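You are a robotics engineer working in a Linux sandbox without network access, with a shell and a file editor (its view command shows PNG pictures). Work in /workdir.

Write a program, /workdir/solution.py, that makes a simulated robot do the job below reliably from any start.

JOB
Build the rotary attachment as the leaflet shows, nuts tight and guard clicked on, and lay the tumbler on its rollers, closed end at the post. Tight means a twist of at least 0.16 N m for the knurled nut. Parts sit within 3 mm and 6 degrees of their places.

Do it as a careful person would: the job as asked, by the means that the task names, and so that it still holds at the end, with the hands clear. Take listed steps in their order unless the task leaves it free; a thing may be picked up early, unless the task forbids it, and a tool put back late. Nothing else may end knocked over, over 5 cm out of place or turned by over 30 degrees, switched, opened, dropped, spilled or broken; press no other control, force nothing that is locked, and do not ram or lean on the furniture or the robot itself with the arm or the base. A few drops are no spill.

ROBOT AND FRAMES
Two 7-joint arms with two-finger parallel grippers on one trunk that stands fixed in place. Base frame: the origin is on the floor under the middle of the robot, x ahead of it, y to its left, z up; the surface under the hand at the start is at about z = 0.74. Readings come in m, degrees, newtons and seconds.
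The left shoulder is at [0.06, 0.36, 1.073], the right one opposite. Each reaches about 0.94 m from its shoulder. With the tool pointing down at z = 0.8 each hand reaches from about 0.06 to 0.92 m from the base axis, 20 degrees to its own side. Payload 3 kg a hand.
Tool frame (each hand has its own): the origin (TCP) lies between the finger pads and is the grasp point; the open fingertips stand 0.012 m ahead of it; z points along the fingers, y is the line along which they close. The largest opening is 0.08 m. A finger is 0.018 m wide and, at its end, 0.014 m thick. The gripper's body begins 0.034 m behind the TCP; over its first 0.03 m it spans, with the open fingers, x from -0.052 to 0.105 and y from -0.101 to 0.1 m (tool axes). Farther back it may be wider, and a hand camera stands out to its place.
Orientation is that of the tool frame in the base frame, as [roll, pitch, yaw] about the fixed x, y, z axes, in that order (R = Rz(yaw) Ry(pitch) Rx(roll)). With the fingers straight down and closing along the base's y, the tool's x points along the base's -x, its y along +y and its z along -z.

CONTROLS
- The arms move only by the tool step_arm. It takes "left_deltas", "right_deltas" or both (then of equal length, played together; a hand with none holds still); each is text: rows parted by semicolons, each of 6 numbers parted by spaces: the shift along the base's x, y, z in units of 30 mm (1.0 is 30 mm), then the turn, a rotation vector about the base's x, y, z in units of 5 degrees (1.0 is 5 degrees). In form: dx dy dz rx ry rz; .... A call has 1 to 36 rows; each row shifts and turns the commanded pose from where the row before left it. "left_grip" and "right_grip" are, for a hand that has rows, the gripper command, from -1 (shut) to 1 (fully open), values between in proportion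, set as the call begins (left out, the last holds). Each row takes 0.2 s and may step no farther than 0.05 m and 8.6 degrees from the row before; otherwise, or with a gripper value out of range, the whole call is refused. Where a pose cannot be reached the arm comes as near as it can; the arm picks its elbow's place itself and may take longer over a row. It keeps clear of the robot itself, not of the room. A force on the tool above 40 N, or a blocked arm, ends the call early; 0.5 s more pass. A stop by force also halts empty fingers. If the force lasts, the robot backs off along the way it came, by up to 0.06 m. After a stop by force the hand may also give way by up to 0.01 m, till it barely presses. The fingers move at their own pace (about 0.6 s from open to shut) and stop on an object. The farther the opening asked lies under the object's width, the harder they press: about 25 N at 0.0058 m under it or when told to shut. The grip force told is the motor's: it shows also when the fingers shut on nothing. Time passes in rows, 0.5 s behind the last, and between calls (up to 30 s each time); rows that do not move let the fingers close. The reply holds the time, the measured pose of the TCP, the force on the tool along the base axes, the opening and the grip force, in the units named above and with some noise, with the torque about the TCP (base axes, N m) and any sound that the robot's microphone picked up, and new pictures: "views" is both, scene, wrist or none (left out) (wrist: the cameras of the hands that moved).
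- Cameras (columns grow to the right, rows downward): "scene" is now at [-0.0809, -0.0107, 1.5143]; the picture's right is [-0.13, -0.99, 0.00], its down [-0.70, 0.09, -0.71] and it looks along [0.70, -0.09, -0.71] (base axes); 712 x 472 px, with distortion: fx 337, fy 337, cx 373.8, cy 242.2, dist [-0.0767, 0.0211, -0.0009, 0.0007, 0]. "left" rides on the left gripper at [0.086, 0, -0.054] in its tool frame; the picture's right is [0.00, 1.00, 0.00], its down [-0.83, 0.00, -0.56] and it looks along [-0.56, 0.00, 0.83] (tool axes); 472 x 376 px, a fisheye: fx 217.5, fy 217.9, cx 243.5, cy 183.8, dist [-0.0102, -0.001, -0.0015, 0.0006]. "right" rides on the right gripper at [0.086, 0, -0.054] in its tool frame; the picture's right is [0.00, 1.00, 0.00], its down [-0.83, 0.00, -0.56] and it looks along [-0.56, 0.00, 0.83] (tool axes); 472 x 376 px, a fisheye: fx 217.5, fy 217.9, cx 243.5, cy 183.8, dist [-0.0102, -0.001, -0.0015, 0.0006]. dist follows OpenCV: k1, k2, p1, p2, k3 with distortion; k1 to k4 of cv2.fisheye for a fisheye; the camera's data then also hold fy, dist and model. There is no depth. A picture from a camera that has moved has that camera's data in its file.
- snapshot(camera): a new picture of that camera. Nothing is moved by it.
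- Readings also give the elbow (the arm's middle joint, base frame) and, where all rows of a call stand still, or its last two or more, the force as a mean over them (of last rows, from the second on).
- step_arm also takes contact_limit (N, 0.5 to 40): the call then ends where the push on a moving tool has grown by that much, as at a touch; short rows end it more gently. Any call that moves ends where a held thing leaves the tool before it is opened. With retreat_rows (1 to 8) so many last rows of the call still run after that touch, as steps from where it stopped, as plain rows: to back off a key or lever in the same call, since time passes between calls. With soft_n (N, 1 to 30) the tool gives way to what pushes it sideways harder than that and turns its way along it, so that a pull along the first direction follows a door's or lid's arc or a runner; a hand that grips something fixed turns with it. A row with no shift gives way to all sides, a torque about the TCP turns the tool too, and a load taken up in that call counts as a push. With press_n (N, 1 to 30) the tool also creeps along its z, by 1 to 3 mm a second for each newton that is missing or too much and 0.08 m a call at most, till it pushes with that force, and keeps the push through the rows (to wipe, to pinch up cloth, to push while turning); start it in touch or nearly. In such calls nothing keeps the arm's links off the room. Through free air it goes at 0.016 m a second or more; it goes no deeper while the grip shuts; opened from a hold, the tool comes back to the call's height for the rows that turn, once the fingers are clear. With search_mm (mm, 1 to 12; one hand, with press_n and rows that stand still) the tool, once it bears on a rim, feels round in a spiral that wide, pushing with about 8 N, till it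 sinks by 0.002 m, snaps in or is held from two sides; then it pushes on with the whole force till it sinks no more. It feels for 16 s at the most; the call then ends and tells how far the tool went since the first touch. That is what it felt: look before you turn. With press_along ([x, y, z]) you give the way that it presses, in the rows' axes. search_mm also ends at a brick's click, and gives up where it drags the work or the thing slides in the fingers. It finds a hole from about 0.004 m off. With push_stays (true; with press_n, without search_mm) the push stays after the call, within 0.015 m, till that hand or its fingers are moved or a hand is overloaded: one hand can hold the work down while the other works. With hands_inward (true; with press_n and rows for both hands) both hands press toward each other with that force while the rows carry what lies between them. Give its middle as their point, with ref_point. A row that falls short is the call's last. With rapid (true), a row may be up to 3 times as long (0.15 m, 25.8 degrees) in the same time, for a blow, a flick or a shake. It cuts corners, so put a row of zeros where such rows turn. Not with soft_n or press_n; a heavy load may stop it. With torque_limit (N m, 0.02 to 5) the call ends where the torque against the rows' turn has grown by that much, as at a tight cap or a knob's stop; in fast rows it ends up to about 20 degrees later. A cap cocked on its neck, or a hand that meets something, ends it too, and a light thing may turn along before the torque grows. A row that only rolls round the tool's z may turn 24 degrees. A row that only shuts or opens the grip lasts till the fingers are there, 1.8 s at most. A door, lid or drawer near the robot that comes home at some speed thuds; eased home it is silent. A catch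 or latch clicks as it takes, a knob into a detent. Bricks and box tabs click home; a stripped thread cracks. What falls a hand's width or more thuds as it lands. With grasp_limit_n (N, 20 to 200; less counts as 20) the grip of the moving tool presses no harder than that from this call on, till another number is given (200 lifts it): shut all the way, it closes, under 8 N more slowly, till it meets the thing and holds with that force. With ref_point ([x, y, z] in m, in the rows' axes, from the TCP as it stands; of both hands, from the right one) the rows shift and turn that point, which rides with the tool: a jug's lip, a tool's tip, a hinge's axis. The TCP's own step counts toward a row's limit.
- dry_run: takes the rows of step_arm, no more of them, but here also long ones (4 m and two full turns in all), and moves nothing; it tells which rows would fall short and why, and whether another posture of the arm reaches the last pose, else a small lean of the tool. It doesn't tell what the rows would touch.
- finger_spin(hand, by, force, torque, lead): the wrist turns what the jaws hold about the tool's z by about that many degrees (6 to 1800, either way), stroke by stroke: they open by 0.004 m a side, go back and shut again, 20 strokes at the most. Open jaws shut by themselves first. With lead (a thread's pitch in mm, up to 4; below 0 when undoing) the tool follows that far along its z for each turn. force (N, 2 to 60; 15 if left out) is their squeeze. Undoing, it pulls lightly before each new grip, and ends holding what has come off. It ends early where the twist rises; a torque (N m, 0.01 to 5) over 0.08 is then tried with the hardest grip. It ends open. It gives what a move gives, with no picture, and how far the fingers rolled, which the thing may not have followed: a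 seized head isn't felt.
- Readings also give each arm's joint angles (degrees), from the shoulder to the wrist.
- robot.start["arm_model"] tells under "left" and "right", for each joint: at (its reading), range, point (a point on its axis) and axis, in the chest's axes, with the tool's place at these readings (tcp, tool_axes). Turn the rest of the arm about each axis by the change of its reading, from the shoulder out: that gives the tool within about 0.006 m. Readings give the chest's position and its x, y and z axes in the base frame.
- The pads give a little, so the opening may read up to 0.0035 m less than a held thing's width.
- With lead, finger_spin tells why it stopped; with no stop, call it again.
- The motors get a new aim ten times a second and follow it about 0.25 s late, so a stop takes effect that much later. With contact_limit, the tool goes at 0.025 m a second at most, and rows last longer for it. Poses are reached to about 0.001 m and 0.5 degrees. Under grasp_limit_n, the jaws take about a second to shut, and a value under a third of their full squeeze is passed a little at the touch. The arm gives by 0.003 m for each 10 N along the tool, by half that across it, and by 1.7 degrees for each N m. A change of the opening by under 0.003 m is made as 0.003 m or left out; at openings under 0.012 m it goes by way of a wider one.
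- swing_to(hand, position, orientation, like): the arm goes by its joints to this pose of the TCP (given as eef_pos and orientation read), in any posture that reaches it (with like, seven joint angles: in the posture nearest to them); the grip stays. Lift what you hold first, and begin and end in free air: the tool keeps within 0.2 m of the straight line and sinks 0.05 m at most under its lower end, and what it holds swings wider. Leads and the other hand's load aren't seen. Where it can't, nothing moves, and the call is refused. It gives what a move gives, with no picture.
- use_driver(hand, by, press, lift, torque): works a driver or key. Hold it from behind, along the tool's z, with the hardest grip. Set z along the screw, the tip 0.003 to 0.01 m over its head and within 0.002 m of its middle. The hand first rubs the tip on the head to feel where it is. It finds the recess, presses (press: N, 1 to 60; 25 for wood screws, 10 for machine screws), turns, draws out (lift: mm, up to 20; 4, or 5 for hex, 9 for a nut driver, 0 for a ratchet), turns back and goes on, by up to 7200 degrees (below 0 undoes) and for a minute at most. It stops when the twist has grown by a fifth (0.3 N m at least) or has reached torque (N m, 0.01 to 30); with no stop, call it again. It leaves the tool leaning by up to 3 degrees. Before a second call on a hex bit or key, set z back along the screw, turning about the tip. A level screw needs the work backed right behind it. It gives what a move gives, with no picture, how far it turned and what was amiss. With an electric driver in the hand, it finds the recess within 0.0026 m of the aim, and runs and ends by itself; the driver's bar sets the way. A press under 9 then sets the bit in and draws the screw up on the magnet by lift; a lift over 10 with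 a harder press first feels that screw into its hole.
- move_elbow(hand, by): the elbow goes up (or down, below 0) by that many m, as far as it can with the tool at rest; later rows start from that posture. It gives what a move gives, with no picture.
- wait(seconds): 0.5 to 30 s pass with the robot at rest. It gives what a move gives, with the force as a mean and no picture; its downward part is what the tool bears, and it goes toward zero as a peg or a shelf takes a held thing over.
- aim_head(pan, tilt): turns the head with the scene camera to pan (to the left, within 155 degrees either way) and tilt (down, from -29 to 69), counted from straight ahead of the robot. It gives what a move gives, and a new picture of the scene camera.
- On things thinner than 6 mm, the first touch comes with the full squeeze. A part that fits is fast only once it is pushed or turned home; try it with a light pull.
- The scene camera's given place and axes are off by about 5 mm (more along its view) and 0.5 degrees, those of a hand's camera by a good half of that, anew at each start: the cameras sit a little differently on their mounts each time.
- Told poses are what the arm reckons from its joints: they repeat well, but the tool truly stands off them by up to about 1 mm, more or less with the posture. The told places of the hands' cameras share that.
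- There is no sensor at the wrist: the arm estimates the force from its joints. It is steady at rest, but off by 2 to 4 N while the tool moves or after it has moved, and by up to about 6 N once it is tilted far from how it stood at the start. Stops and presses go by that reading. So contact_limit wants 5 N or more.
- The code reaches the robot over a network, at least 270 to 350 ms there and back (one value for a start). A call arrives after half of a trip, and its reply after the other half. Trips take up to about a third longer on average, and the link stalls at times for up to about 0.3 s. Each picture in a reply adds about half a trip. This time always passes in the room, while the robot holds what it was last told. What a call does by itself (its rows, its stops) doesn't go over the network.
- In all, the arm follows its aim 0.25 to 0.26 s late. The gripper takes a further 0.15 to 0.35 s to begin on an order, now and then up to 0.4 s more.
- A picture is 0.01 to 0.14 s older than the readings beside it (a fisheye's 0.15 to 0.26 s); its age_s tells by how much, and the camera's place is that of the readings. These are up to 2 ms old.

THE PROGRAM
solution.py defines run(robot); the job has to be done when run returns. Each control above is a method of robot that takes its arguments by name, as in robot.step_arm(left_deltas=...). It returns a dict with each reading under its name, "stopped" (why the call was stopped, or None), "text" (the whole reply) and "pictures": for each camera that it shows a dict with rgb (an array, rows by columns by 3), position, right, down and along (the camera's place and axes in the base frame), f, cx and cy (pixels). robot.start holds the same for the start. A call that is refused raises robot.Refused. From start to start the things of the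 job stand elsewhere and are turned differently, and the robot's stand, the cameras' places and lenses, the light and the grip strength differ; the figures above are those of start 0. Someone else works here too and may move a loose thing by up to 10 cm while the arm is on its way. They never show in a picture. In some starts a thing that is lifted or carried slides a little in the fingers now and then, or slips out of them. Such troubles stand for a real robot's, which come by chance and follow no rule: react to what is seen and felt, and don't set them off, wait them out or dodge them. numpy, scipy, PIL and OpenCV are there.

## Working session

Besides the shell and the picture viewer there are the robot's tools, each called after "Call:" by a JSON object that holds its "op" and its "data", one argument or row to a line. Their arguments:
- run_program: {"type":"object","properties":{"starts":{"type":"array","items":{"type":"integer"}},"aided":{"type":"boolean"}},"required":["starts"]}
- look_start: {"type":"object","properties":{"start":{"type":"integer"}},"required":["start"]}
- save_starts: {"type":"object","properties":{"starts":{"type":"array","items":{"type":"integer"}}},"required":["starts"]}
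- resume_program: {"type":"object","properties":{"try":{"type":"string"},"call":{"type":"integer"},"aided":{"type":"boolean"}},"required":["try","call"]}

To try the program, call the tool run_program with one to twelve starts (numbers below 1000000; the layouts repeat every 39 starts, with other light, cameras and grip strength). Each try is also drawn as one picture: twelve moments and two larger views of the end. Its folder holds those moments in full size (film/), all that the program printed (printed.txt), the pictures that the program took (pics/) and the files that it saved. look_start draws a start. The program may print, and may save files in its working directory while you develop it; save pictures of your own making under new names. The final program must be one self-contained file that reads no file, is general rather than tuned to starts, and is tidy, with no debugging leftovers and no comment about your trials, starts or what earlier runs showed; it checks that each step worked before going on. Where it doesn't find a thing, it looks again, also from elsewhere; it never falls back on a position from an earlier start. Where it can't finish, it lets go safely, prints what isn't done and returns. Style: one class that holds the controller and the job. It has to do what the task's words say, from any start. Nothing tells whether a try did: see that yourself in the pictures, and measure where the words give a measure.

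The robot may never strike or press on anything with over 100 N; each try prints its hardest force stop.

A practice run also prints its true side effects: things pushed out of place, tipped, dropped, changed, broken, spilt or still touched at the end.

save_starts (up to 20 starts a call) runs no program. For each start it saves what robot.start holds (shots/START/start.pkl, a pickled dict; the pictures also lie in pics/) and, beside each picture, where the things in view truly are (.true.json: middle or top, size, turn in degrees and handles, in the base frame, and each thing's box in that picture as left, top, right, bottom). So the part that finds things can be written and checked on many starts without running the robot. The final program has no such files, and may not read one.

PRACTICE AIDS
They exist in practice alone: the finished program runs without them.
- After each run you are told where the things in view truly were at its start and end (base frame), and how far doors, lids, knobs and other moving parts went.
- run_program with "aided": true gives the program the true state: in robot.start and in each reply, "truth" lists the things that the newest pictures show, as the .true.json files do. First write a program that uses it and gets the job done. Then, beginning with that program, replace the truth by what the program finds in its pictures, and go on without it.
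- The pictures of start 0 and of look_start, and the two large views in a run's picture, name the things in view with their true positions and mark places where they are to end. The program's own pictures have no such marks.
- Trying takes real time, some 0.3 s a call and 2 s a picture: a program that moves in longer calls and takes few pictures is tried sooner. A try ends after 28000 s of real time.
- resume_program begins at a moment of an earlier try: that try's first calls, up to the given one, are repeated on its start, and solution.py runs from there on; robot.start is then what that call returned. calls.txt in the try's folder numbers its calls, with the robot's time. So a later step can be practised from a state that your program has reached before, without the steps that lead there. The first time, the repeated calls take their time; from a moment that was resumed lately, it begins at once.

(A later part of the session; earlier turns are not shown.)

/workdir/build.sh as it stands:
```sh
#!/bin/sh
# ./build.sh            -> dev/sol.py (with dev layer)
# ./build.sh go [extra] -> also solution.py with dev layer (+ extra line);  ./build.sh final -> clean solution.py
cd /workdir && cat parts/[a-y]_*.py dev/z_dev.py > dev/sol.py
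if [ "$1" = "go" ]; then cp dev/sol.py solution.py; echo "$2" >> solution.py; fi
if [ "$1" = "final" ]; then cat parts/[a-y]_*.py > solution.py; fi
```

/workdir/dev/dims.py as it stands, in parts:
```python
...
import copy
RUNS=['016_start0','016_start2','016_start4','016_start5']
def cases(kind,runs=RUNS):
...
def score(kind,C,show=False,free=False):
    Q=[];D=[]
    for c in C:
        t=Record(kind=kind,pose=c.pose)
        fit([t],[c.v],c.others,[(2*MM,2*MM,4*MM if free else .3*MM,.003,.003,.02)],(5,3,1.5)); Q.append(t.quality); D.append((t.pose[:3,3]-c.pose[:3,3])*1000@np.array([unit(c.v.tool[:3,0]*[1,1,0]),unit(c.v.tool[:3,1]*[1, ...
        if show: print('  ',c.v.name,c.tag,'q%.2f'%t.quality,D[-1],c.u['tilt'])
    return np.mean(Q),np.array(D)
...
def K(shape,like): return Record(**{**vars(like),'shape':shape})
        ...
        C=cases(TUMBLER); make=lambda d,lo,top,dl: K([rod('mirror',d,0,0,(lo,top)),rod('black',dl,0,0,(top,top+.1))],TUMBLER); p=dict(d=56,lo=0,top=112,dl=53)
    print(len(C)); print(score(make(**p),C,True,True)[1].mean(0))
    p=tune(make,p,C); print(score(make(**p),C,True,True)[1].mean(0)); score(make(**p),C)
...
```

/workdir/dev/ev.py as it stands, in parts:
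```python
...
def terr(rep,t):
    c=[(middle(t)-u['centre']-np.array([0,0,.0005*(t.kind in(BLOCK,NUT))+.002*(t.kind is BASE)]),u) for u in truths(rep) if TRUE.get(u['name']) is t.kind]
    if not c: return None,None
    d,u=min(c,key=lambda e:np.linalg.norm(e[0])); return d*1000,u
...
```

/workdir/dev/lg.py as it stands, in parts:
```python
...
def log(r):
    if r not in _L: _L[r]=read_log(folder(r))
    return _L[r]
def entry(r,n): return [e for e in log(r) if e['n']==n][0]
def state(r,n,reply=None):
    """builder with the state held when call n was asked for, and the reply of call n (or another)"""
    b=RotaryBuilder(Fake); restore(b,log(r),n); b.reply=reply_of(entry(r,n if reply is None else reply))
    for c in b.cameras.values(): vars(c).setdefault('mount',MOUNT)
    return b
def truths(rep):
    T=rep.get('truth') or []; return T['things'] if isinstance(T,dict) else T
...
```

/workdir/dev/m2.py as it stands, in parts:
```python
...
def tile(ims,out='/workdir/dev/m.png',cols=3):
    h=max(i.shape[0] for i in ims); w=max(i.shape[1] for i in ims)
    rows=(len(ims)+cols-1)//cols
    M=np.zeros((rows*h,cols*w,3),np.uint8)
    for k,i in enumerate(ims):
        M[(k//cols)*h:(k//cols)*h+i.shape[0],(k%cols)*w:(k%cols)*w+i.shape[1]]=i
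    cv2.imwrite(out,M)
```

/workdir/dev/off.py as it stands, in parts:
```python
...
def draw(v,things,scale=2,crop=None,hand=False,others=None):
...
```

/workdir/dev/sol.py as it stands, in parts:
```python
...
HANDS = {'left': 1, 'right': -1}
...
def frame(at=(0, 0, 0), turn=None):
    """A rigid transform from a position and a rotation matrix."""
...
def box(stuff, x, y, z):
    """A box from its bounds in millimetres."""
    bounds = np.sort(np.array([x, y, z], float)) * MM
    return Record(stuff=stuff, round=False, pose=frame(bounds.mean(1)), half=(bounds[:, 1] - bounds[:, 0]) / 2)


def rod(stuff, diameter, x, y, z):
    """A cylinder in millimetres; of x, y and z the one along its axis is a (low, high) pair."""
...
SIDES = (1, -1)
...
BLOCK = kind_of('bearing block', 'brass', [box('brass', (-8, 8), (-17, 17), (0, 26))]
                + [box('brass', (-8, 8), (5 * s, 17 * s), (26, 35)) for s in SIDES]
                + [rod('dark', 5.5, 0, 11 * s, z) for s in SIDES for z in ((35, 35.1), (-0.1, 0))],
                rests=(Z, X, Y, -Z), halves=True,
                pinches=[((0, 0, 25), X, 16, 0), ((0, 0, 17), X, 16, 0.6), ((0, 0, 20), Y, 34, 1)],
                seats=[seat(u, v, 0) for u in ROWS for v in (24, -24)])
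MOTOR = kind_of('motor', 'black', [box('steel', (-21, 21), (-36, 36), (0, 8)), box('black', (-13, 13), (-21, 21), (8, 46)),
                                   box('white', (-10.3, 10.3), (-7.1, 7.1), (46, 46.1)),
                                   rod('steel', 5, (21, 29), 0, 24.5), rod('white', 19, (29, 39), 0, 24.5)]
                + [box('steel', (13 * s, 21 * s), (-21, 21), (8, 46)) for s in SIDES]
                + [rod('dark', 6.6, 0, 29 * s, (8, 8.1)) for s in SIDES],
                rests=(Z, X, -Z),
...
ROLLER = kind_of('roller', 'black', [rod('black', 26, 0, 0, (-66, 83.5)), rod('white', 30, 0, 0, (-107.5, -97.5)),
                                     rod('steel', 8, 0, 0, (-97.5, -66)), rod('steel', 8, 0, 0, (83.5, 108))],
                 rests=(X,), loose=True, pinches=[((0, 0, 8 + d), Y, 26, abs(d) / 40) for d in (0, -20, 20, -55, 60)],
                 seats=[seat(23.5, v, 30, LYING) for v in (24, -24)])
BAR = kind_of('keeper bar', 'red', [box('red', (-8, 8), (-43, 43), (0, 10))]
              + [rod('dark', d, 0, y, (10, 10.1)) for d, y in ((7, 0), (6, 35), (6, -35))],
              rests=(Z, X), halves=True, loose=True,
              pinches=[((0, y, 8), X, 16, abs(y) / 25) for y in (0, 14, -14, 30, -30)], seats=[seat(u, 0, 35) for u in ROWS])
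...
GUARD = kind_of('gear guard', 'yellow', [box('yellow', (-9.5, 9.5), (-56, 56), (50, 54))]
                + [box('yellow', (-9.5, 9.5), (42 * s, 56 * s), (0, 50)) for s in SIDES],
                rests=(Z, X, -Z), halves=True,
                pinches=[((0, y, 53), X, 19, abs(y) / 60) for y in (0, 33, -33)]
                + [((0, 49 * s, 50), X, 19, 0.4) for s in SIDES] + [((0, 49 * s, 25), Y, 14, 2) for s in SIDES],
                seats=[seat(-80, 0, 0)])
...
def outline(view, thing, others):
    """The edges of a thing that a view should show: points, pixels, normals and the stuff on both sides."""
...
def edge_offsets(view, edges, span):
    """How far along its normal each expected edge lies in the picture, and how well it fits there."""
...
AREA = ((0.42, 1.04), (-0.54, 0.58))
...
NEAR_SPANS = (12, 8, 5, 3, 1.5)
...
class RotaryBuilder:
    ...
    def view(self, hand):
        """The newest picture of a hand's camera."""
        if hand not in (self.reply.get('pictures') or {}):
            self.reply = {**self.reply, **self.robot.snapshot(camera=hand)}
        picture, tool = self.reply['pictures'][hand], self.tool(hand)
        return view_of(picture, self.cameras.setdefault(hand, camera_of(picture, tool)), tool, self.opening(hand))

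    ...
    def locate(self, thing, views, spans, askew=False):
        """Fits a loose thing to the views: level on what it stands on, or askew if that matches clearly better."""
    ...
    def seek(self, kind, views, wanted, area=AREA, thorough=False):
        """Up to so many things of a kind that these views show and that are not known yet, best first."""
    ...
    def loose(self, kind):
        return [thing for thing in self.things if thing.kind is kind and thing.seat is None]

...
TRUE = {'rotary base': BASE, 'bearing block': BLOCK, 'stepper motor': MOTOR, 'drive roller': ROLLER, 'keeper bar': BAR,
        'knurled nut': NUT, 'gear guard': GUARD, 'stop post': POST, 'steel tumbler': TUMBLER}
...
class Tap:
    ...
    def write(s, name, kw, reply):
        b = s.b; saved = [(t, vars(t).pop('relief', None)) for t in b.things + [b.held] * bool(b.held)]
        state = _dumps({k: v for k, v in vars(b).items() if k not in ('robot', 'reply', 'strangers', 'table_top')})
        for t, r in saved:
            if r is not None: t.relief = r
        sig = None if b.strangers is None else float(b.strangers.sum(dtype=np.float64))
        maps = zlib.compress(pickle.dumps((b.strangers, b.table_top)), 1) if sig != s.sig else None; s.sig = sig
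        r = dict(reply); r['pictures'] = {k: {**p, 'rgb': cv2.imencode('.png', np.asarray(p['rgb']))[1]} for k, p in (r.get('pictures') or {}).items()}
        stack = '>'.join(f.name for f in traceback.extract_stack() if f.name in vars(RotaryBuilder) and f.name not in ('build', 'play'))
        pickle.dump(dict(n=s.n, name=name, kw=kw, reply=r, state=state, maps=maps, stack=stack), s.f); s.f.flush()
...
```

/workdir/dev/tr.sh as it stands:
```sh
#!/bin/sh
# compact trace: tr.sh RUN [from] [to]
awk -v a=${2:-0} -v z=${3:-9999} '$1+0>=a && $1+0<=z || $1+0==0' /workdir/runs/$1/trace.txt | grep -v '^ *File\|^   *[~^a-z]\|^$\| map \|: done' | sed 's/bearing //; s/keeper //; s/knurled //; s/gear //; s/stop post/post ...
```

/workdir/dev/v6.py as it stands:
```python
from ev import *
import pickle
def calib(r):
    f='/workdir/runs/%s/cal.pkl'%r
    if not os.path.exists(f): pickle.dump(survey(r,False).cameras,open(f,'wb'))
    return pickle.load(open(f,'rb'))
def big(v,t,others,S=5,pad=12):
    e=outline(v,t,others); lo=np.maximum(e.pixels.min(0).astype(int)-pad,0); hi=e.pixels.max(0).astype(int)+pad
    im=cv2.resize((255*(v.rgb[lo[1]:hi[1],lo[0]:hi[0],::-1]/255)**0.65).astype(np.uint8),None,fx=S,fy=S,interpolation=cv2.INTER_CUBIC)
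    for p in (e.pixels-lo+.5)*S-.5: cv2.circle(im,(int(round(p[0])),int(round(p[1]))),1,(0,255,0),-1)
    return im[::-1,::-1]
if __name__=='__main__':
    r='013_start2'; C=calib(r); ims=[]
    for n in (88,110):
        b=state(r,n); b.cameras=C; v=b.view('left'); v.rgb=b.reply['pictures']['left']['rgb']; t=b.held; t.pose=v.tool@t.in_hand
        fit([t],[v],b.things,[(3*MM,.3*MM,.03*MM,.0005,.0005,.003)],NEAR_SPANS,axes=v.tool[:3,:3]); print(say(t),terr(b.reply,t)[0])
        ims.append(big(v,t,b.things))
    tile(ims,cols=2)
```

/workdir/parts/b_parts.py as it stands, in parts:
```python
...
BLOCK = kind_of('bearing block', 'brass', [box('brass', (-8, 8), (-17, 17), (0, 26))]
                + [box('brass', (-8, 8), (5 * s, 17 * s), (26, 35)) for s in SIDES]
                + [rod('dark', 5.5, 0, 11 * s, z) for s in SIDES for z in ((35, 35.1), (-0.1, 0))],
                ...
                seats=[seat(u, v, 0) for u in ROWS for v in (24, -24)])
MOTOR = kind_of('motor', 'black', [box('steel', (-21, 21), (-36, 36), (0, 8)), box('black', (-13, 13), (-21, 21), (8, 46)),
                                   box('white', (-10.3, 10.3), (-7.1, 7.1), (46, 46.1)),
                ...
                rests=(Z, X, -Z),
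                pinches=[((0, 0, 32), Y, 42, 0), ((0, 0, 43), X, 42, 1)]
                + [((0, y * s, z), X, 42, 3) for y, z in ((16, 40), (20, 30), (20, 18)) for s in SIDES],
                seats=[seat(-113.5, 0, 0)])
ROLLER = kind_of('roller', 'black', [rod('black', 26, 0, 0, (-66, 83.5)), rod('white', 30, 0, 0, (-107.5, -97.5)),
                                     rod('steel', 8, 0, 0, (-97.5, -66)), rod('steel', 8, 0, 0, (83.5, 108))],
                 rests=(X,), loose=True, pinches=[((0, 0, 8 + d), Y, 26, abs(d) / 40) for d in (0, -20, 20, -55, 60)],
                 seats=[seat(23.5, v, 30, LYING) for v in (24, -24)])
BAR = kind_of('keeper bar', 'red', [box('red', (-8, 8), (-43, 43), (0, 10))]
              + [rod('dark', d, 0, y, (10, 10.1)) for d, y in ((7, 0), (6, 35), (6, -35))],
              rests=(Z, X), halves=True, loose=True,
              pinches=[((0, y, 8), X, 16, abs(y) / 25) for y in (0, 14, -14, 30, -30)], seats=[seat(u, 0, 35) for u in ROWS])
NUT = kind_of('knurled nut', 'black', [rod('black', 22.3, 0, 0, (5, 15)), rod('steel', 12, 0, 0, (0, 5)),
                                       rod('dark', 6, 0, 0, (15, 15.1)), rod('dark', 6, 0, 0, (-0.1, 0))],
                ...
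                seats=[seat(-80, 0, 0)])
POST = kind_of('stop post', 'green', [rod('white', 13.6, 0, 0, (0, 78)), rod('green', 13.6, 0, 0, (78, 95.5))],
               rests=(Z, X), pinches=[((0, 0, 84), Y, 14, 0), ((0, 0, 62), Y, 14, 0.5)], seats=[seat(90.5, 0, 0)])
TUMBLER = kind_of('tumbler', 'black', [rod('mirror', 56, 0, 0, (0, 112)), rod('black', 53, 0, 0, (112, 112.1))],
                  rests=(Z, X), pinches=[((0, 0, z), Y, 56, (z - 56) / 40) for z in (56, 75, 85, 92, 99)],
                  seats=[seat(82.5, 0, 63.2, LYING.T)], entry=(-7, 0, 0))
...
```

```bash
cd /workdir/dev; python - <<'E'
s=open('dims.py').read()
s=s.replace("    print(len(C))","""    if w=='bar':
        C=cases(BAR); make=lambda x,y,lo,top,d0,d1: K([box('red',(-x,x),(-y,y),(lo,top))]+[rod('dark',d,0,yy,(top,top+.1)) for d,yy in ((d0,0),(d1,35),(d1,-35))],BAR); p=dict(x=8,y=43,lo=0,top=10,d0=7,d1=6)
    if w=='roller':
        C=cases(ROLLER); make=lambda d,a,b,g,ga,gb,e: K([rod('black',d,0,0,(a,b)),rod('white',g,0,0,(ga,gb)),rod('steel',8,0,0,(gb,a)),rod('steel',8,0,0,(b,e))],ROLLER); p=dict(d=26,a=-66,b=83.5,g=30,ga=-107.5,gb=-97.5,e=108)
    if w=='block':
        C=cases(BLOCK)[::2]; make=lambda x,y,lo,fl,sl,top,d: K([box('brass',(-x,x),(-y,y),(lo,fl))]+[box('brass',(-x,x),(sl*s,y*s),(fl,top)) for s in SIDES]+[rod('dark',d,0,11*s,(top,top+.1)) for s in SIDES],BLOCK); p=dict(x=8,y=17,lo=0,fl=26,sl=5,top=35,d=5.5)
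    if w=='guard':
        C=cases(GUARD); make=lambda x,y,yi,lo,u,top: K([box('yellow',(-x,x),(-y,y),(u,top))]+[box('yellow',(-x,x),(yi*s,y*s),(lo,u)) for s in SIDES],GUARD); p=dict(x=9.5,y=56,yi=42,lo=0,u=50,top=54)
    if w=='motor':
        C=cases(MOTOR); make=lambda x,y,fy,ft,core,top,pd,pa,pb,pz: K([box('steel',(-x,x),(-fy,fy),(0,ft)),box('black',(-core,core),(-y,y),(ft,top)),box('white',(-10.3,10.3),(-7.1,7.1),(top,top+.1)),rod('steel',5,(x,pa),0,pz),rod('white',pd,(pa,pb),0,pz)]+[box('steel',(core*s,x*s),(-y,y),(ft,top)) for s in SIDES]+[rod('dark',6.6,0,29*s,(ft,ft+.1)) for s in SIDES],MOTOR); p=dict(x=21,y=21,fy=36,ft=8,core=13,top=46,pd=19,pa=29,pb=39,pz=24.5)
    print(len(C))""")
s=s.replace("print(score(make(**p),C,True,True)[1].mean(0))","print(score(make(**p),C,False,True)[1].mean(0))")
open('dims.py','w').write(s)
E
(for w in bar roller guard; do echo $w; python dims.py $w; done > o1.txt 2>&1 &) ; for w in block motor; do echo $w; python dims.py $w; done > o2.txt 2>&1; sleep 20; cat o1.txt o2.txt
```

```text
bar
18
[ 1.02 -0.08  0.68]
start 0.847
1 0.85 {'x': 8, 'y': 43, 'lo': 0, 'top': 10, 'd0': 6, 'd1': 6}
0.5 0.859 {'x': 8, 'y': 43, 'lo': 0, 'top': 10.5, 'd0': 6.5, 'd1': 5.5}
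0.25 0.861 {'x': 8, 'y': 42.75, 'lo': 0, 'top': 10.5, 'd0': 6.5, 'd1': 5.5}
[ 1.14 -0.08  0.41]
roller
20
[ 0.65 -0.13  0.12]
start 0.711
1 0.717 {'d': 26, 'a': -65, 'b': 83.5, 'g': 30, 'ga': -107.5, 'gb': -97.5, 'e': 109}
0.5 0.722 {'d': 26, 'a': -65.5, 'b': 84.0, 'g': 30, 'ga': -107.5, 'gb': -97.5, 'e': 109.5}
0.25 0.724 {'d': 25.75, 'a': -65.5, 'b': 84.0, 'g': 30.5, 'ga': -107.5, 'gb': -97.5, 'e': 109.5}
[ 0.27 -0.08  0.32]
guard
6
[-0.24 -0.42 -0.98]
start 0.853
1 0.865 {'x': 9.5, 'y': 56, 'yi': 42, 'lo': -1, 'u': 51, 'top': 53}
0.5 0.865 {'x': 9.5, 'y': 56, 'yi': 42, 'lo': -1, 'u': 51, 'top': 53.5}
0.25 0.866 {'x': 9.5, 'y': 56.25, 'yi': 41.75, 'lo': -1, 'u': 51, 'top': 53.5}
[-0.67 -0.44 -0.39]
block
32
[-0.15 -0.04 -0.56]
start 0.669
1 0.687 {'x': 8, 'y': 17, 'lo': 1, 'fl': 26, 'sl': 6, 'top': 35, 'd': 5.5}
0.5 0.687 {'x': 8, 'y': 17, 'lo': 1, 'fl': 26, 'sl': 6, 'top': 35, 'd': 5.5}
0.25 0.687 {'x': 8, 'y': 17, 'lo': 1, 'fl': 26, 'sl': 6, 'top': 35.25, 'd': 5.5}
[ 0.18 -0.01 -0.34]
motor
22
[ 0.36 -0.39  0.85]
start 0.764
1 0.79 {'x': 21, 'y': 20, 'fy': 36, 'ft': 9, 'core': 13, 'top': 46, 'pd': 19, 'pa': 29, 'pb': 39, 'pz': 24.5}
0.5 0.792 {'x': 21, 'y': 20.5, 'fy': 36, 'ft': 9, 'core': 13, 'top': 46, 'pd': 19.5, 'pa': 29, 'pb': 39, 'pz': 24.5}
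0.25 0.8 {'x': 20.75, 'y': 20.25, 'fy': 36, 'ft': 9, 'core': 13.25, 'top': 46.5, 'pd': 19.5, 'pa': 29, 'pb': 38.75, 'pz': 25.0}
[ 0.3 -0.5  0.3]
```

```bash
cd /workdir; python - <<'E'
s=open('parts/b_parts.py').read()
def R(a,b):
    global s
    assert a in s,a
    s=s.replace(a,b)
R("(5 * s, 17 * s), (26, 35))","(5.5 * s, 17 * s), (26, 35))")
R("box('black', (-13, 13), (-21, 21), (8, 46))","box('black', (-13, 13), (-20.4, 20.4), (8, 46))")
R("((0, 0, 32), Y, 42, 0)","((0, 0, 32), Y, 41, 0)")
R("rod('black', 26, 0, 0, (-66, 83.5)), rod('white', 30, 0, 0, (-107.5, -97.5))","rod('black', 26, 0, 0, (-65.5, 84)), rod('white', 30.5, 0, 0, (-107.5, -97.5))")
R("(-97.5, -66)), rod('steel', 8, 0, 0, (83.5, 108))","(-97.5, -65.5)), rod('steel', 8, 0, 0, (84, 108.5))")
R("(-43, 43), (0, 10))]","(-42.8, 42.8), (0, 10.3))]")
R("(10, 10.1)) for d, y in ((7, 0), (6, 35), (6, -35))","(10.3, 10.4)) for d, y in ((6.5, 0), (5.5, 35), (5.5, -35))")
R("rod('black', 22.3, 0, 0, (5, 15)), rod('steel', 12, 0, 0, (0, 5))","rod('black', 21.6, 0, 0, (4.6, 15)), rod('steel', 12, 0, 0, (0, 4.6))")
R("[rod('white', 13.6, 0, 0, (0, 78)), rod('green', 13.6, 0, 0, (78, 95.5))]","[rod('white', 10, 0, 0, (0, 1.6)), rod('white', 13.9, 0, 0, (1.6, 78)), rod('green', 13.9, 0, 0, (78, 95.5))]")
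R("rod('mirror', 56, 0, 0, (0, 112)), rod('black', 53,","rod('mirror', 57, 0, 0, (0, 112)), rod('black', 53.8,")
open('parts/b_parts.py','w').write(s)
E
./build.sh; cd dev; cat > v7.py <<'E'
from v6 import *
ims=[]
def bigq(v,t,others,S=3,pad=15):
    e=outline(v,t,others); off,m=edge_offsets(v,e,2.5); lo=np.maximum(e.pixels.min(0).astype(int)-pad,0); hi=e.pixels.max(0).astype(int)+pad
    im=cv2.resize((255*(v.rgb[lo[1]:hi[1],lo[0]:hi[0],::-1]/255)**0.8).astype(np.uint8),None,fx=S,fy=S,interpolation=cv2.INTER_CUBIC)
    q=np.minimum(1,m/.4)*np.exp(-.5*(off/1.1)**2)
    for p,k in zip((e.pixels-lo+.5)*S-.5,q): cv2.circle(im,(int(round(p[0])),int(round(p[1]))),1,(0,int(255*k),int(255*(1-k))),-1)
    return im[::-1,::-1]
if __name__=='__main__':
  for r,n in (('016_start5',382),('016_start5',36),('016_start2',368),('016_start0',46),('016_start4',32)):
    b=state(r,n); h=b.working; v=b.view(h); v.rgb=b.reply['pictures'][h]['rgb']; u=[u for u in truths(b.reply) if 'tumbler' in u['name']][0]
    t=Record(kind=TUMBLER,pose=frame(np.array(u['centre'])-[0,0,.056]),seat=None); b.things=[o for o in b.things if o.kind is not TUMBLER]
    b.locate(t,[v],NEAR_SPANS); print(say(t),terr(b.reply,t)[0]); ims.append(bigq(v,t,b.things))
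  tile(ims,cols=5)
E
python v7.py
```

```text
tumbler       [ 770.  -364.   796.1] yaw    0.0 tilt   0.0 q 0.00 n 0 [-0.    0.    0.05]Traceback (most recent call last):
  File "/workdir/dev/v7.py", line 13, in <module>
    b.locate(t,[v],NEAR_SPANS); print(say(t),terr(b.reply,t)[0]); ims.append(bigq(v,t,b.things))
                                                                             ~~~~^^^^^^^^^^^^^^
  File "/workdir/dev/v7.py", line 4, in bigq
    e=outline(v,t,others); off,m=edge_offsets(v,e,2.5); lo=np.maximum(e.pixels.min(0).astype(int)-pad,0); hi=e.pixels.max(0).astype(int)+pad
                                 ~~~~~~~~~~~~^^^^^^^^^
  File "/workdir/dev/sol.py", line 470, in edge_offsets
    lines = edges.pixels[:, None] + steps[:, None] * edges.normals[:, None]
            ^^^^^^^^^^^^
AttributeError: 'NoneType' object has no attribute 'pixels'
```

View /workdir/dev/m.png

```text
The path /workdir/dev/m.png does not exist. Please provide a valid path.
```

```bash
cd /workdir/dev; ./tr.sh 016_start5 27 42 | cut -c1-130; ./tr.sh 016_start5 381 412 | cut -c1-130; python lg.py 016_start5 27 42 | cut -c1-170; python lg.py 016_start5 p 36,37,39,382,383,385 1 None 3
```

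```text
 27 92.5 base(True moved [0.4 0.5] 0.36) base q0.78 [745 151 778] err [-1.2 -0.1 2.5] yaw -90.8/-91.0 t 0.1/0
 27 92.5 sits(True off 0.8) block q0.77 [721 205 772] err [-1. 0.3 1. ] yaw 89.2/-91.0 t 1.1/0
 27 92.5 take tumbler right hop cost 2.1 leans [8, 8] tight 0
 29 102.8 confirm(moved 0.3) tumbler q0.60 [777 -55 796] err [-0.3 -0.9 0.1] yaw 60.2/174.0 t 0.0/0
 36 118.0 * the tumbler is not where it was; looking for it
 42 146.5 confirm(moved 0.5) tumbler q0.50 [770 -364 796] err [-0.5 -0. 0.1] yaw 30.1/144.0 t 0.0/0
 42 146.5 take block left final cost 1.9 leans [7, 7] tight 0
 ENTRY = lambda b: b.build()
RuntimeError: the tumbler could not be mounted
 381 1190.3 base(True moved [0.1 -0.2] 0.05) base q0.72 [744 153 778] err [-0.8 1.1 2. ] yaw -90.9/-91.0 t 0.0/0
 381 1190.3 sits(True off 0.8) post q0.63 [742 63 802] err [-0.6 1.1 0.1] yaw -90.9/59.0 t 0.8/0
 381 1190.3 take tumbler left final cost 0.1 leans [3, 7] tight 0
 382 1195.5 * the tumbler is not where it was; looking for it
 388 1222.9 confirm(moved 3.8) tumbler q0.16 [564 331 768] err [-205.7 695.4 -28.1] yaw 175.8/144.0 t 90.0/0
 388 1222.9 take tumbler left final cost 0.1 leans [3, 7] tight 0
 389 1227.2 * the tumbler is not where it was; looking for it
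 402 1282.1 * no tumbler was found
 411 1320.2 take tumbler left final cost 0.1 leans [3, 7] tight 0
 412 1324.8 * the tumbler is not where it was; looking for it
 ENTRY = lambda b: b.build()
RuntimeError: the tumbler could not be mounted
27 92.5 l mount>let_go>move 5 [ 0. -0. 55.  0.  0.  0.] {'views': 'wrist'} -> [721.1 205.7 836.4] F [-0.4, 0.8, 0.7] w23.0  
28 97.9 l travel>park>travel 15 [-300.7  244.5  163.4   -0.     7.5    1.1] {} -> [419.7 450.  999.7] F [0.0, 0.1, 0.0] w23.0  
29 102.8 r take>take>travel 20 [ 356.6  394.4 -116.9    4.5   -7.1   59.9] {'right_grip': 0.65, 'views': 'wrist'} -> [776.7 -55.1 883.6] F [-0.3, -0.9, -0.9] w66.0  
30 104.2 r take>take>move 2 [ -0.1   0.2 -22.2   0.   -0.    0.1] {} -> [776.5 -55.3 861.1] F [0.0, -0.9, -1.0] w66.0  
31 106.8 r take>take>move 8 [  0.   0. -33.   0.  -0.   0.] {'contact_limit': 9} -> [776.6 -55.4 827.5] F [0.2, 0.5, -0.9] w66.0  
32 108.8 r take>take>grip 1 [0. 0. 0. 0. 0. 0.] {'right_grip': -1.0} -> [776.7 -55.  827.4] F [1.4, -0.1, -1.2] w55.8  
33 112.8 r shift>set_down>travel 15 [  -6.6 -308.8   14.6   -0.    -0.1  -30.2] {} -> [ 769.7 -364.3  842.3] F [-1.7, -0.1, -1.6] w55.8  
34 114.6 r shift>set_down>move 5 [  0.1   0.1 -15.5   0.    0.   -0.1] {'contact_limit': 6} -> [ 769.7 -363.7  827.5] F [-1.0, 0.6, -0.2] w55.8  
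35 116.1 r set_down>let_go>grip 1 [0. 0. 0. 0. 0. 0.] {'right_grip': 0.56} -> [ 769.7 -363.8  826.6] F [-1.5, 1.4, 0.2] w62.7  
36 118.0 r set_down>let_go>move 5 [-0.  0. 55.  0.  0.  0.] {'views': 'wrist'} -> [ 769.7 -363.9  882. ] F [-1.9, 0.0, -2.0] w62.7  
37 120.7 r hunt>look_at>travel 7 [-70.4  -0.1  36.2  -2.    7.5 -30.1] {'right_grip': 1.0, 'views': 'wrist'} -> [ 699.5 -363.9  918.4] F [-0.5, 0.6, -0.5] w79.7  
38 124.8 r hunt>look_at>travel 15 [ 46.4 -66.4  -0.1  -0.    0.   70. ] {'right_grip': 1.0, 'views': 'wrist'} -> [ 745.8 -430.1  918.3] F [-1.2, -0.7, -1.6] w79.7  
39 132.2 r hunt>look_at>travel 28 [   0.   132.6   -0.1    0.    -0.  -140. ] {'right_grip': 1.0, 'views': 'wrist'} -> [ 746.2 -297.9  918.2] F [0.3, -0.9, -1.3] w79.7  
40 139.0 r hunt>look_at>travel 23 [-161.6  332.1   12.2   -0.1   21.1  113.7] {'right_grip': 1.0, 'views': 'wrist'} -> [584.5  34.1 930. ] F [0.4, 0.3, -1.0] w79.7  
41 142.4 r hunt>look_at>travel 11 [151.3  15.7 -36.5  12.3 -29.7 -42.9] {'right_grip': 1.0, 'views': 'wrist'} -> [735.7  49.7 893.6] F [-2.8, -0.2, -1.2] w79.7  
42 146.5 r hunt>look_at>travel 10 [-85.6  50.   24.4   5.8  15.1 -44.4] {'right_grip': 1.0, 'views': 'wrist'} -> [649.6 100.1 917.6] F [0.3, 0.9, -1.4] w79.7  
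```

View /workdir/dev/m.png

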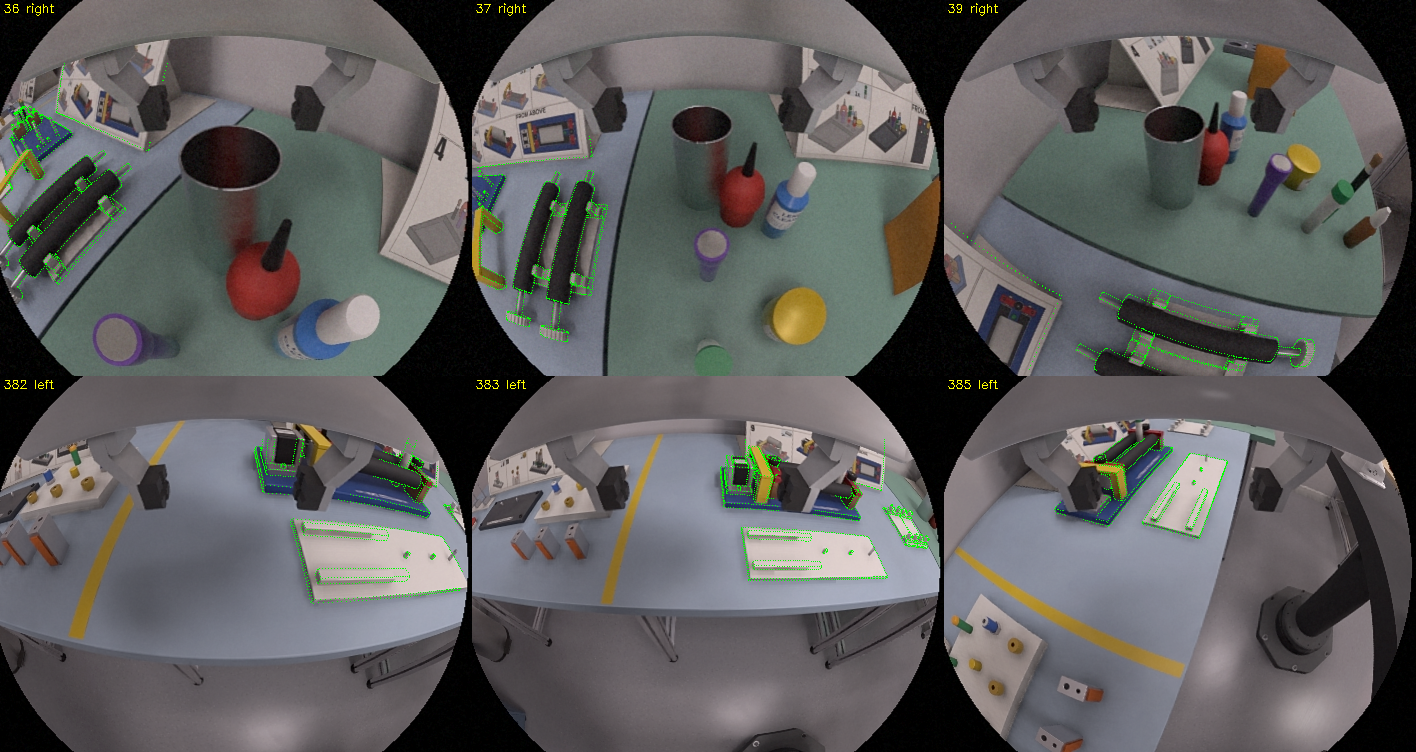

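```bash
cd /workdir/dev; cat > v8.py <<'E'
from v7 import *
def views(r,ns):
    V=[]
    for n in ns:
        b=state(r,n); h=list(b.reply['pictures'])[0]; v=b.view(h); v.rgb=b.reply['pictures'][h]['rgb']; v.name=str(n); V.append(v)
    return b,V
if __name__=='__main__':
  ims=[]
  for ns in ((40,41,42),(386,387,388)):
    b,V=views('016_start5',ns); t0=time.time(); f=b.seek(TUMBLER,V,1,AREA,True); print([say(t) for t in f],time.time()-t0)
    b2=state('016_start5',ns[-1]+1); t=b2.loose(TUMBLER)[0]; print(say(t))
    ims+=[draw(v,[t],1,others=b.things) for v in V]
  tile(ims,cols=3)
E
python v8.py
```

```text
['tumbler       [568.1 328.9 768.3] yaw   -0.5 tilt  85.1 q 0.54 n 21'] 0.9625353813171387
tumbler       [568.1 331.7 767.8] yaw    0.2 tilt  85.3 q 0.54 n 21
['tumbler       [568.2 334.  768.2] yaw   -0.2 tilt  84.9 q 0.55 n 21'] 1.0854053497314453
tumbler       [568.2 335.5 767.7] yaw    0.2 tilt  85.3 q 0.54 n 20
```

View /workdir/dev/m.png

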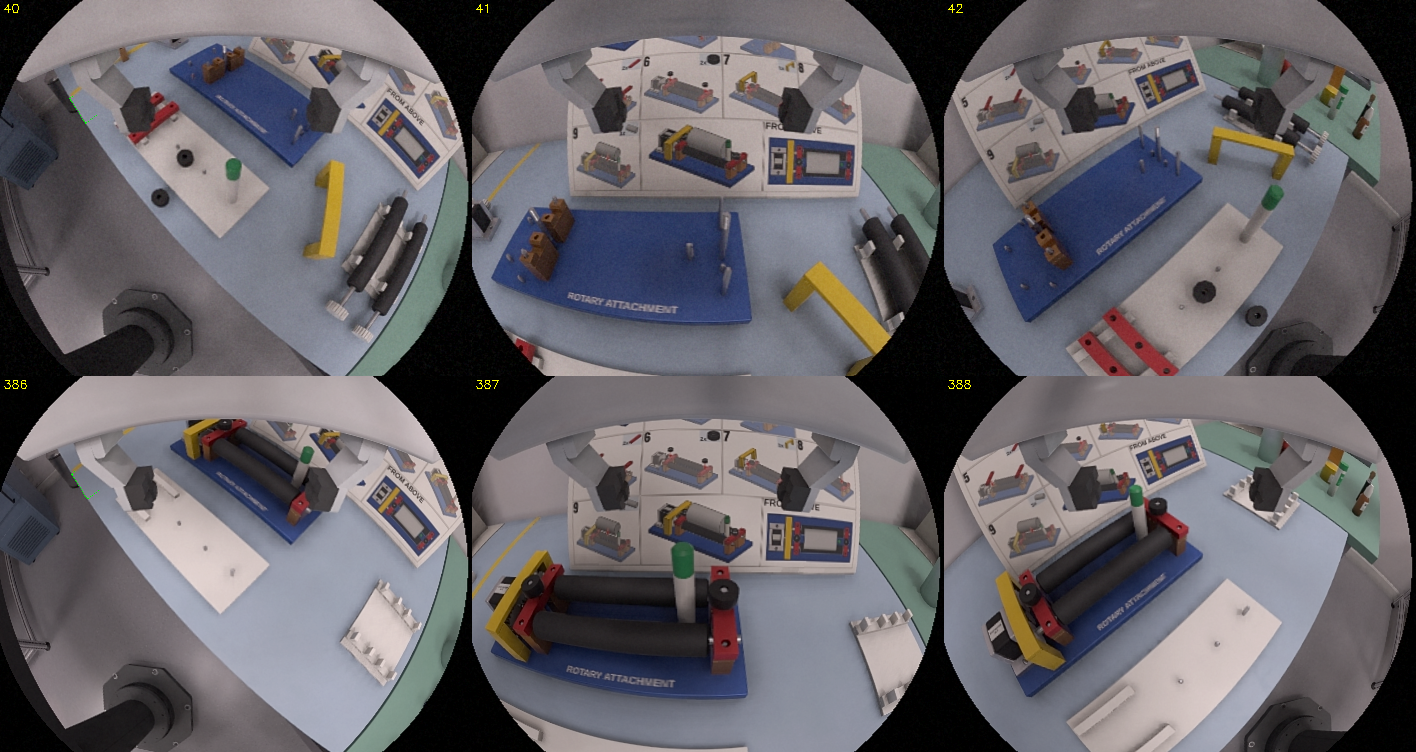

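```bash
cd /workdir/dev; cat > evs.py <<'E'
# lists things that moved while not held
from lg import *
for r in sys.argv[1:]:
    L=log(r); last=[]; held=set(); print('==',r,len(L))
    for e in L:
        st=_s=None
        if e['stack'].endswith('take>grip'): held.add(tuple(np.round(e['reply']['left_eef_pos' if 'left_deltas' in e['kw'] else 'right_eef_pos'],3)))
        for u in truths(e['reply']):
            if u['name'] not in TRUE: continue
            c=np.array(u['centre']); same=[p for p in last if p['name']==u['name']]
            near=[p for p in same if np.linalg.norm(p['c']-c)<.006]
            if near: near[0].update(c=c,n=e['n']); continue
            inhand=any(np.linalg.norm(np.array(e['reply'][h+'_eef_pos'])-c)<.075 and e['reply'][h+'_width']<.058 and e['reply'][h+'_gripper_force']>8 for h in HANDS if h+'_width' in e['reply'])
            if e['n']>8 and not inhand and 'let_go' not in e['stack']: print(e['n'],e['stack'][-30:],u['name'],u['centre'],u['yaw'],u['tilt'],'| was',[(list(p['c']),p['n']) for p in same if np.linalg.norm(p['c']-c)<.13][:2])
            last.append(dict(name=u['name'],c=c,n=e['n']))
E
python evs.py 013_start0 013_start2 016_start0 016_start2 016_start4 016_start5 2>&1 | sed 's/np.float64//g' | cut -c1-200; ./tr.sh 016_start0 279 292
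```

```text
== 013_start0 90
89 mount>recover>set_down>travel bearing block [0.711, -0.017, 0.771] 37.0 90 | was [([(0.775), (0.025), (0.838)], 14), ([(0.775), (0.024), (0.82)], 18)]
== 013_start2 178
81 mount>take>take>travel stepper motor [0.642, 0.227, 0.763] 146.0 0 | was [([(0.638), (0.293), (0.763)], 80)]
== 016_start0 529
== 016_start2 380
== 016_start4 118
71 mount>insert>travel stepper motor [0.843, 0.274, 0.771] 151.0 13 | was [([(0.827), (0.288), (0.875)], 70)]
== 016_start5 479
 279 811.8 base(True moved [0.3 -0.7] 0.14) base q0.73 [757 -31 778] err [1.5 -1.4 1.6] yaw -86.2/-86.0 t 0.1/0
 279 811.8 sits(True off 1.5) nut q0.70 [753 24 805] err [0.7 0.7 -1.3] yaw 3.8/10.0 t 0.5/0
 279 811.8 take nut left hop cost 7.4 leans [22, 23, 0] tight 0
 280 818.8 confirm(moved 1.9) nut q0.82 [533 -93 750] err [0.8 -0.9 -1.5] yaw 177.4/-94.0 t 91.7/90
 287 833.8 * the nut is not where it was; looking for it
 289 841.3 confirm(moved 12.3) nut q0.46 [637 -47 756] err [3.2 0.9 4.1] yaw 110.0/-38.0 t 90.0/0
 289 841.3 take nut right final cost 0.6 leans [0, 0] tight 0
 291 852.1 confirm(moved 2.6) nut q0.84 [635 -48 750] err [0.9 0.2 -1.7] yaw 29.7/-38.0 t 1.4/0
 291 852.1 take nut right final cost 0.7 leans [1, 0] tight 0
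 292 853.8 confirm(moved 2.7) nut q0.81 [634 -49 753] err [-0.3 -0.6 0.6] yaw 29.6/-38.0 t 0.0/0
 ENTRY = lambda b: b.build()
RuntimeError: the post could not be mounted
```

```bash
cd /workdir/dev; cat u4.py u5.py; ls ../shots | head -3; cat truth.py
```

```text
# planner on true layouts
from off import *
def scene(i):
    b=RotaryBuilder(Fake); T=true_things(i)
    for t in T: t.seat=None
    b.base=[t for t in T if t.kind is BASE][0]; b.base.pose[2,3]=TABLE
    post=[t for t in T if t.kind is POST][0].pose[:3,3]
    T.append(Record(kind=TRAY,pose=frame((post[0],post[1]+.105,TABLE)),seat=None))
    T.append(Record(kind=LEAFLET,pose=frame((post[0]+.25,post[1]+.055,TABLE)),seat=None))
    for r in [t for t in T if t.kind is ROLLER]: T.append(Record(kind=CRADLE,pose=frame((*r.pose[:2,3],TABLE)),seat=None))
    b.things=T; b.strangers=np.full(MAP_SIZE,TABLE,np.float32); b.table_top=np.zeros(MAP_SIZE,bool)
    b.table_top[int((post[0]-.09-MAP_CORNER[0])/MM):int((post[0]+.4-MAP_CORNER[0])/MM),int((post[1]-.29-MAP_CORNER[1])/MM):int((post[1]+.42-MAP_CORNER[1])/MM)]=True
    return b
def lean(t): return angle(t[:3,2],-Z)
def simulate(i,verbose=False):
    b=scene(i); out=[]; t0=time.time(); legs=[]
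    def do(leg):
        a,c=leg.tools[:2]; k=leg.thing.kind
        out.append('%s%s%s%d/%d(%.0f)'%(k.name.split()[-1][:2],'' if leg.final else '>',leg.hand[0].upper(),lean(a),lean(c),leg.cost)); legs.append((leg.hand,a,c,k.name))
        b.working=leg.hand; leg.thing.pose=leg.target
        if verbose and not leg.final: print(say(leg.thing))
    for kind in ORDER:
        for s in sorted(kind.seats,key=lambda s:(s[0,3]>0,-(b.base.pose@s)[0,3])):
            for n in range(4):
                try: leg=b.plan(kind,b.base.pose@shifted(s,kind.entry*(kind is NUT)))
                except RuntimeError as e: out.append('!!'+kind.name); break
                do(leg)
                if leg.final:
                    nut=leg.thing; nut.seat=s; nut.pose=b.base.pose@s
                    for m in range(3*(kind is NUT)):
                        try: st=b.clear_plan(lambda g: b.stroke(nut,g(nut)),NUT)
                        except RuntimeError: out.append('!!arc'); break
                        if st.thing is nut:
                            out.append('[%s%d %d]'%(st.hand[0].upper(),lean(st.tools[0]),10*len(st.tools)-10)); legs.append((st.hand,st.tools[0],st.tools[-1],'arc')); break
                        do(st)
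                    break
            else: out.append('!!loop')
    print(i,'%.0fs'%(time.time()-t0),' '.join(out),flush=True); return legs
if __name__=='__main__':
    import pickle
    for i in map(int,sys.argv[1:]): pickle.dump(simulate(i),open('legs%d.pkl'%i,'wb'))
from u4 import *
def why(b,kind,pose,spare,ground):
    G=grasps_of(kind); opts=alike(kind,pose)[None]@G.tool[:,None]; W=np.repeat(G.width,opts.shape[1]); C=np.repeat(G.cost,opts.shape[1]); opts=opts.reshape(-1,4,4)
    k=(np.abs(opts[:,2,1])<.14)&(opts[:,2,2]<-.37); opts,W,C=opts[k],W[k],C[k]
    for h in HANDS:
        wrist,st,roll=posture(h,opts); a=(st<REACH)&(np.abs(roll+45)<153)
        print(h,len(opts),'reach',a.sum(),'min stretch %.3f'%st.min(),end=' ')
        wf=headroom(ground.far,wrist[:,None])>0.06; print('wrist',(a&wf).sum(),end=' ')
        tp=np.array([headroom(ground.close,carry(o,hand_points(round((w+spare)/MM))[0])) for o,w in zip(opts,W)])
        bd=np.array([headroom(ground.near,carry(o,hand_points(round((w+spare)/MM))[1])) for o,w in zip(opts,W)])
        print('tips',(a&(tp>.0008)).sum(),'body',(a&(bd>.0025)).sum(),'both',(a&(tp>.0008)&(bd>.0025)).sum())
        for j in np.argsort(-np.where(a,np.minimum(tp,bd-.0017),-1))[:2]:
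            P=carry(opts[j],hand_points(round((W[j]+spare)/MM))[1]); q=P[(P[:,2]-under(ground.near,P)).argmin()]
            print('    lean %.0f tips %.1f body %.1f'%(lean(opts[j]),tp[j]*1e3,bd[j]*1e3),opts[j][:3,3],'worst body pt',q,'in tool',carry(inverse(opts[j]),q)*1000)
if __name__=='__main__':
    b=scene(1); pass
    for t in b.things: print(say(t))
    s=sorted(BLOCK.seats,key=lambda s:-(b.base.pose@s)[0,3])[0]; print(s[:3,3]*1000)
    why(b,BLOCK,b.base.pose@s,PUT_SPARE,b.ground())
0
1
10
import json,glob
def truth(i):
    T={}
    for c in ['scene','left','right']:
        for t in json.load(open(f'/workdir/shots/{i}/pics/000_{c}.true.json'))['things']:
            T[(t['name'],tuple(t['centre']))]=t
    return list(T.values())
```

```bash
cd /workdir/dev; python lg.py 016_start2 342 356 | cut -c1-190; python - <<'E'
from lg import *
for r in ('016_start0','016_start2','016_start5'):
    print(r,[(e['n'],e['stack'][-18:],e['reply']['heard'],e['reply'].get('left_contact_force'),e['reply'].get('right_contact_force')) for e in log(r) if e['reply'].get('heard')])
print(entry('016_start4',71)['reply'].get('heard'),entry('016_start4',72)['reply'].get('heard'))
E
```

```text
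342 1146.7 l click>travel 10 [ 58.1  -2.1 -29.6  -3.8  20.7  35.8] {'left_grip': -1.0} -> [813.6 136.1 836.1] F [-0.8, 0.8, 0.9] w0.0  
343 1147.8 l click>grip 1 [0. 0. 0. 0. 0. 0.] {'left_grip': -1.0} -> [813.5 136.  836.1] F [-0.8, 0.8, 0.7] w0.0  
344 1148.9 l click>home_in 1 [ 0.  -0.  -9.8 -0.   0.  -0. ] {} -> [813.8 136.  826.9] F [-1.2, 1.3, 0.4] w0.0  
345 1150.9 l click>move 5 [ 0.1  0.1 -5.9 -0.   0.   0. ] {} -> [813.9 136.  822.2] F [-1.3, 1.3, 4.1] w0.0  
346 1152.0 l click>move 1 [ 0.   0.1 -1.3 -0.   0.   0. ] {} -> [813.6 135.6 822.2] F [-1.5, 1.5, 5.4] w0.0  
347 1153.1 l click>move 1 [ 0.1  0.  -0.9  0.   0.   0. ] {} -> [814.2 135.9 822.1] F [-1.7, 1.6, 7.1] w0.0  
348 1154.2 l click>move 1 [ 0.1  0.  -0.9  0.   0.   0. ] {} -> [813.9 135.8 822.1] F [-1.6, 1.5, 8.4] w0.0  
349 1155.2 l click>move 1 [ 0.1  0.  -0.9  0.   0.   0. ] {} -> [814.4 135.9 822.1] F [-3.0, 1.8, 10.4] w0.0  
350 1156.3 l click>move 1 [ 0.1  0.  -0.9  0.   0.   0. ] {} -> [814.4 136.  822. ] F [-2.0, 1.8, 11.6] w0.0  
351 1157.4 l click>move 1 [ 0.1  0.  -0.9  0.   0.   0. ] {} -> [814.4 136.  822. ] F [-2.1, 1.9, 11.6] w0.0  
352 1158.5 l click>move 1 [ 0.1  0.  -0.9  0.   0.   0. ] {} -> [814.4 135.9 822. ] F [-2.7, 2.0, 13.4] w0.0  
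353 1159.6 l click>move 1 [ 0.1  0.  -0.9  0.   0.   0. ] {} -> [814.5 135.7 822.1] F [-6.5, 2.4, 15.8] w0.0  
354 1160.6 l click>move 1 [ 0.1  0.  -0.9  0.   0.   0. ] {} -> [814.4 135.5 822. ] F [-7.3, 3.4, 17.7] w0.0  
355 1161.7 l click>move 1 [ 0.1  0.  -0.9  0.   0.   0. ] {} -> [813.5 135.8 821.2] F [-10.4, 3.4, 18.8] w0.0  
356 1163.4 l click>move 4 [-0.8 -0.5 69.6  0.   0.   0. ] {'views': 'wrist'} -> [813.8 136.1 880.9] F [0.3, 1.5, -0.4] w0.0  
016_start0 [(459, 'click>move', 'snap', [-3.0, 1.8, 17.3], [1.2, 0.4, 2.0])]
016_start2 [(355, 'click>move', 'snap', [-10.4, 3.4, 18.8], [0.0, -0.1, -1.0])]
016_start5 [(370, 'click>move', 'snap', [-3.3, 0.1, 16.4], [-0.2, -0.6, -2.8])]
None None
```

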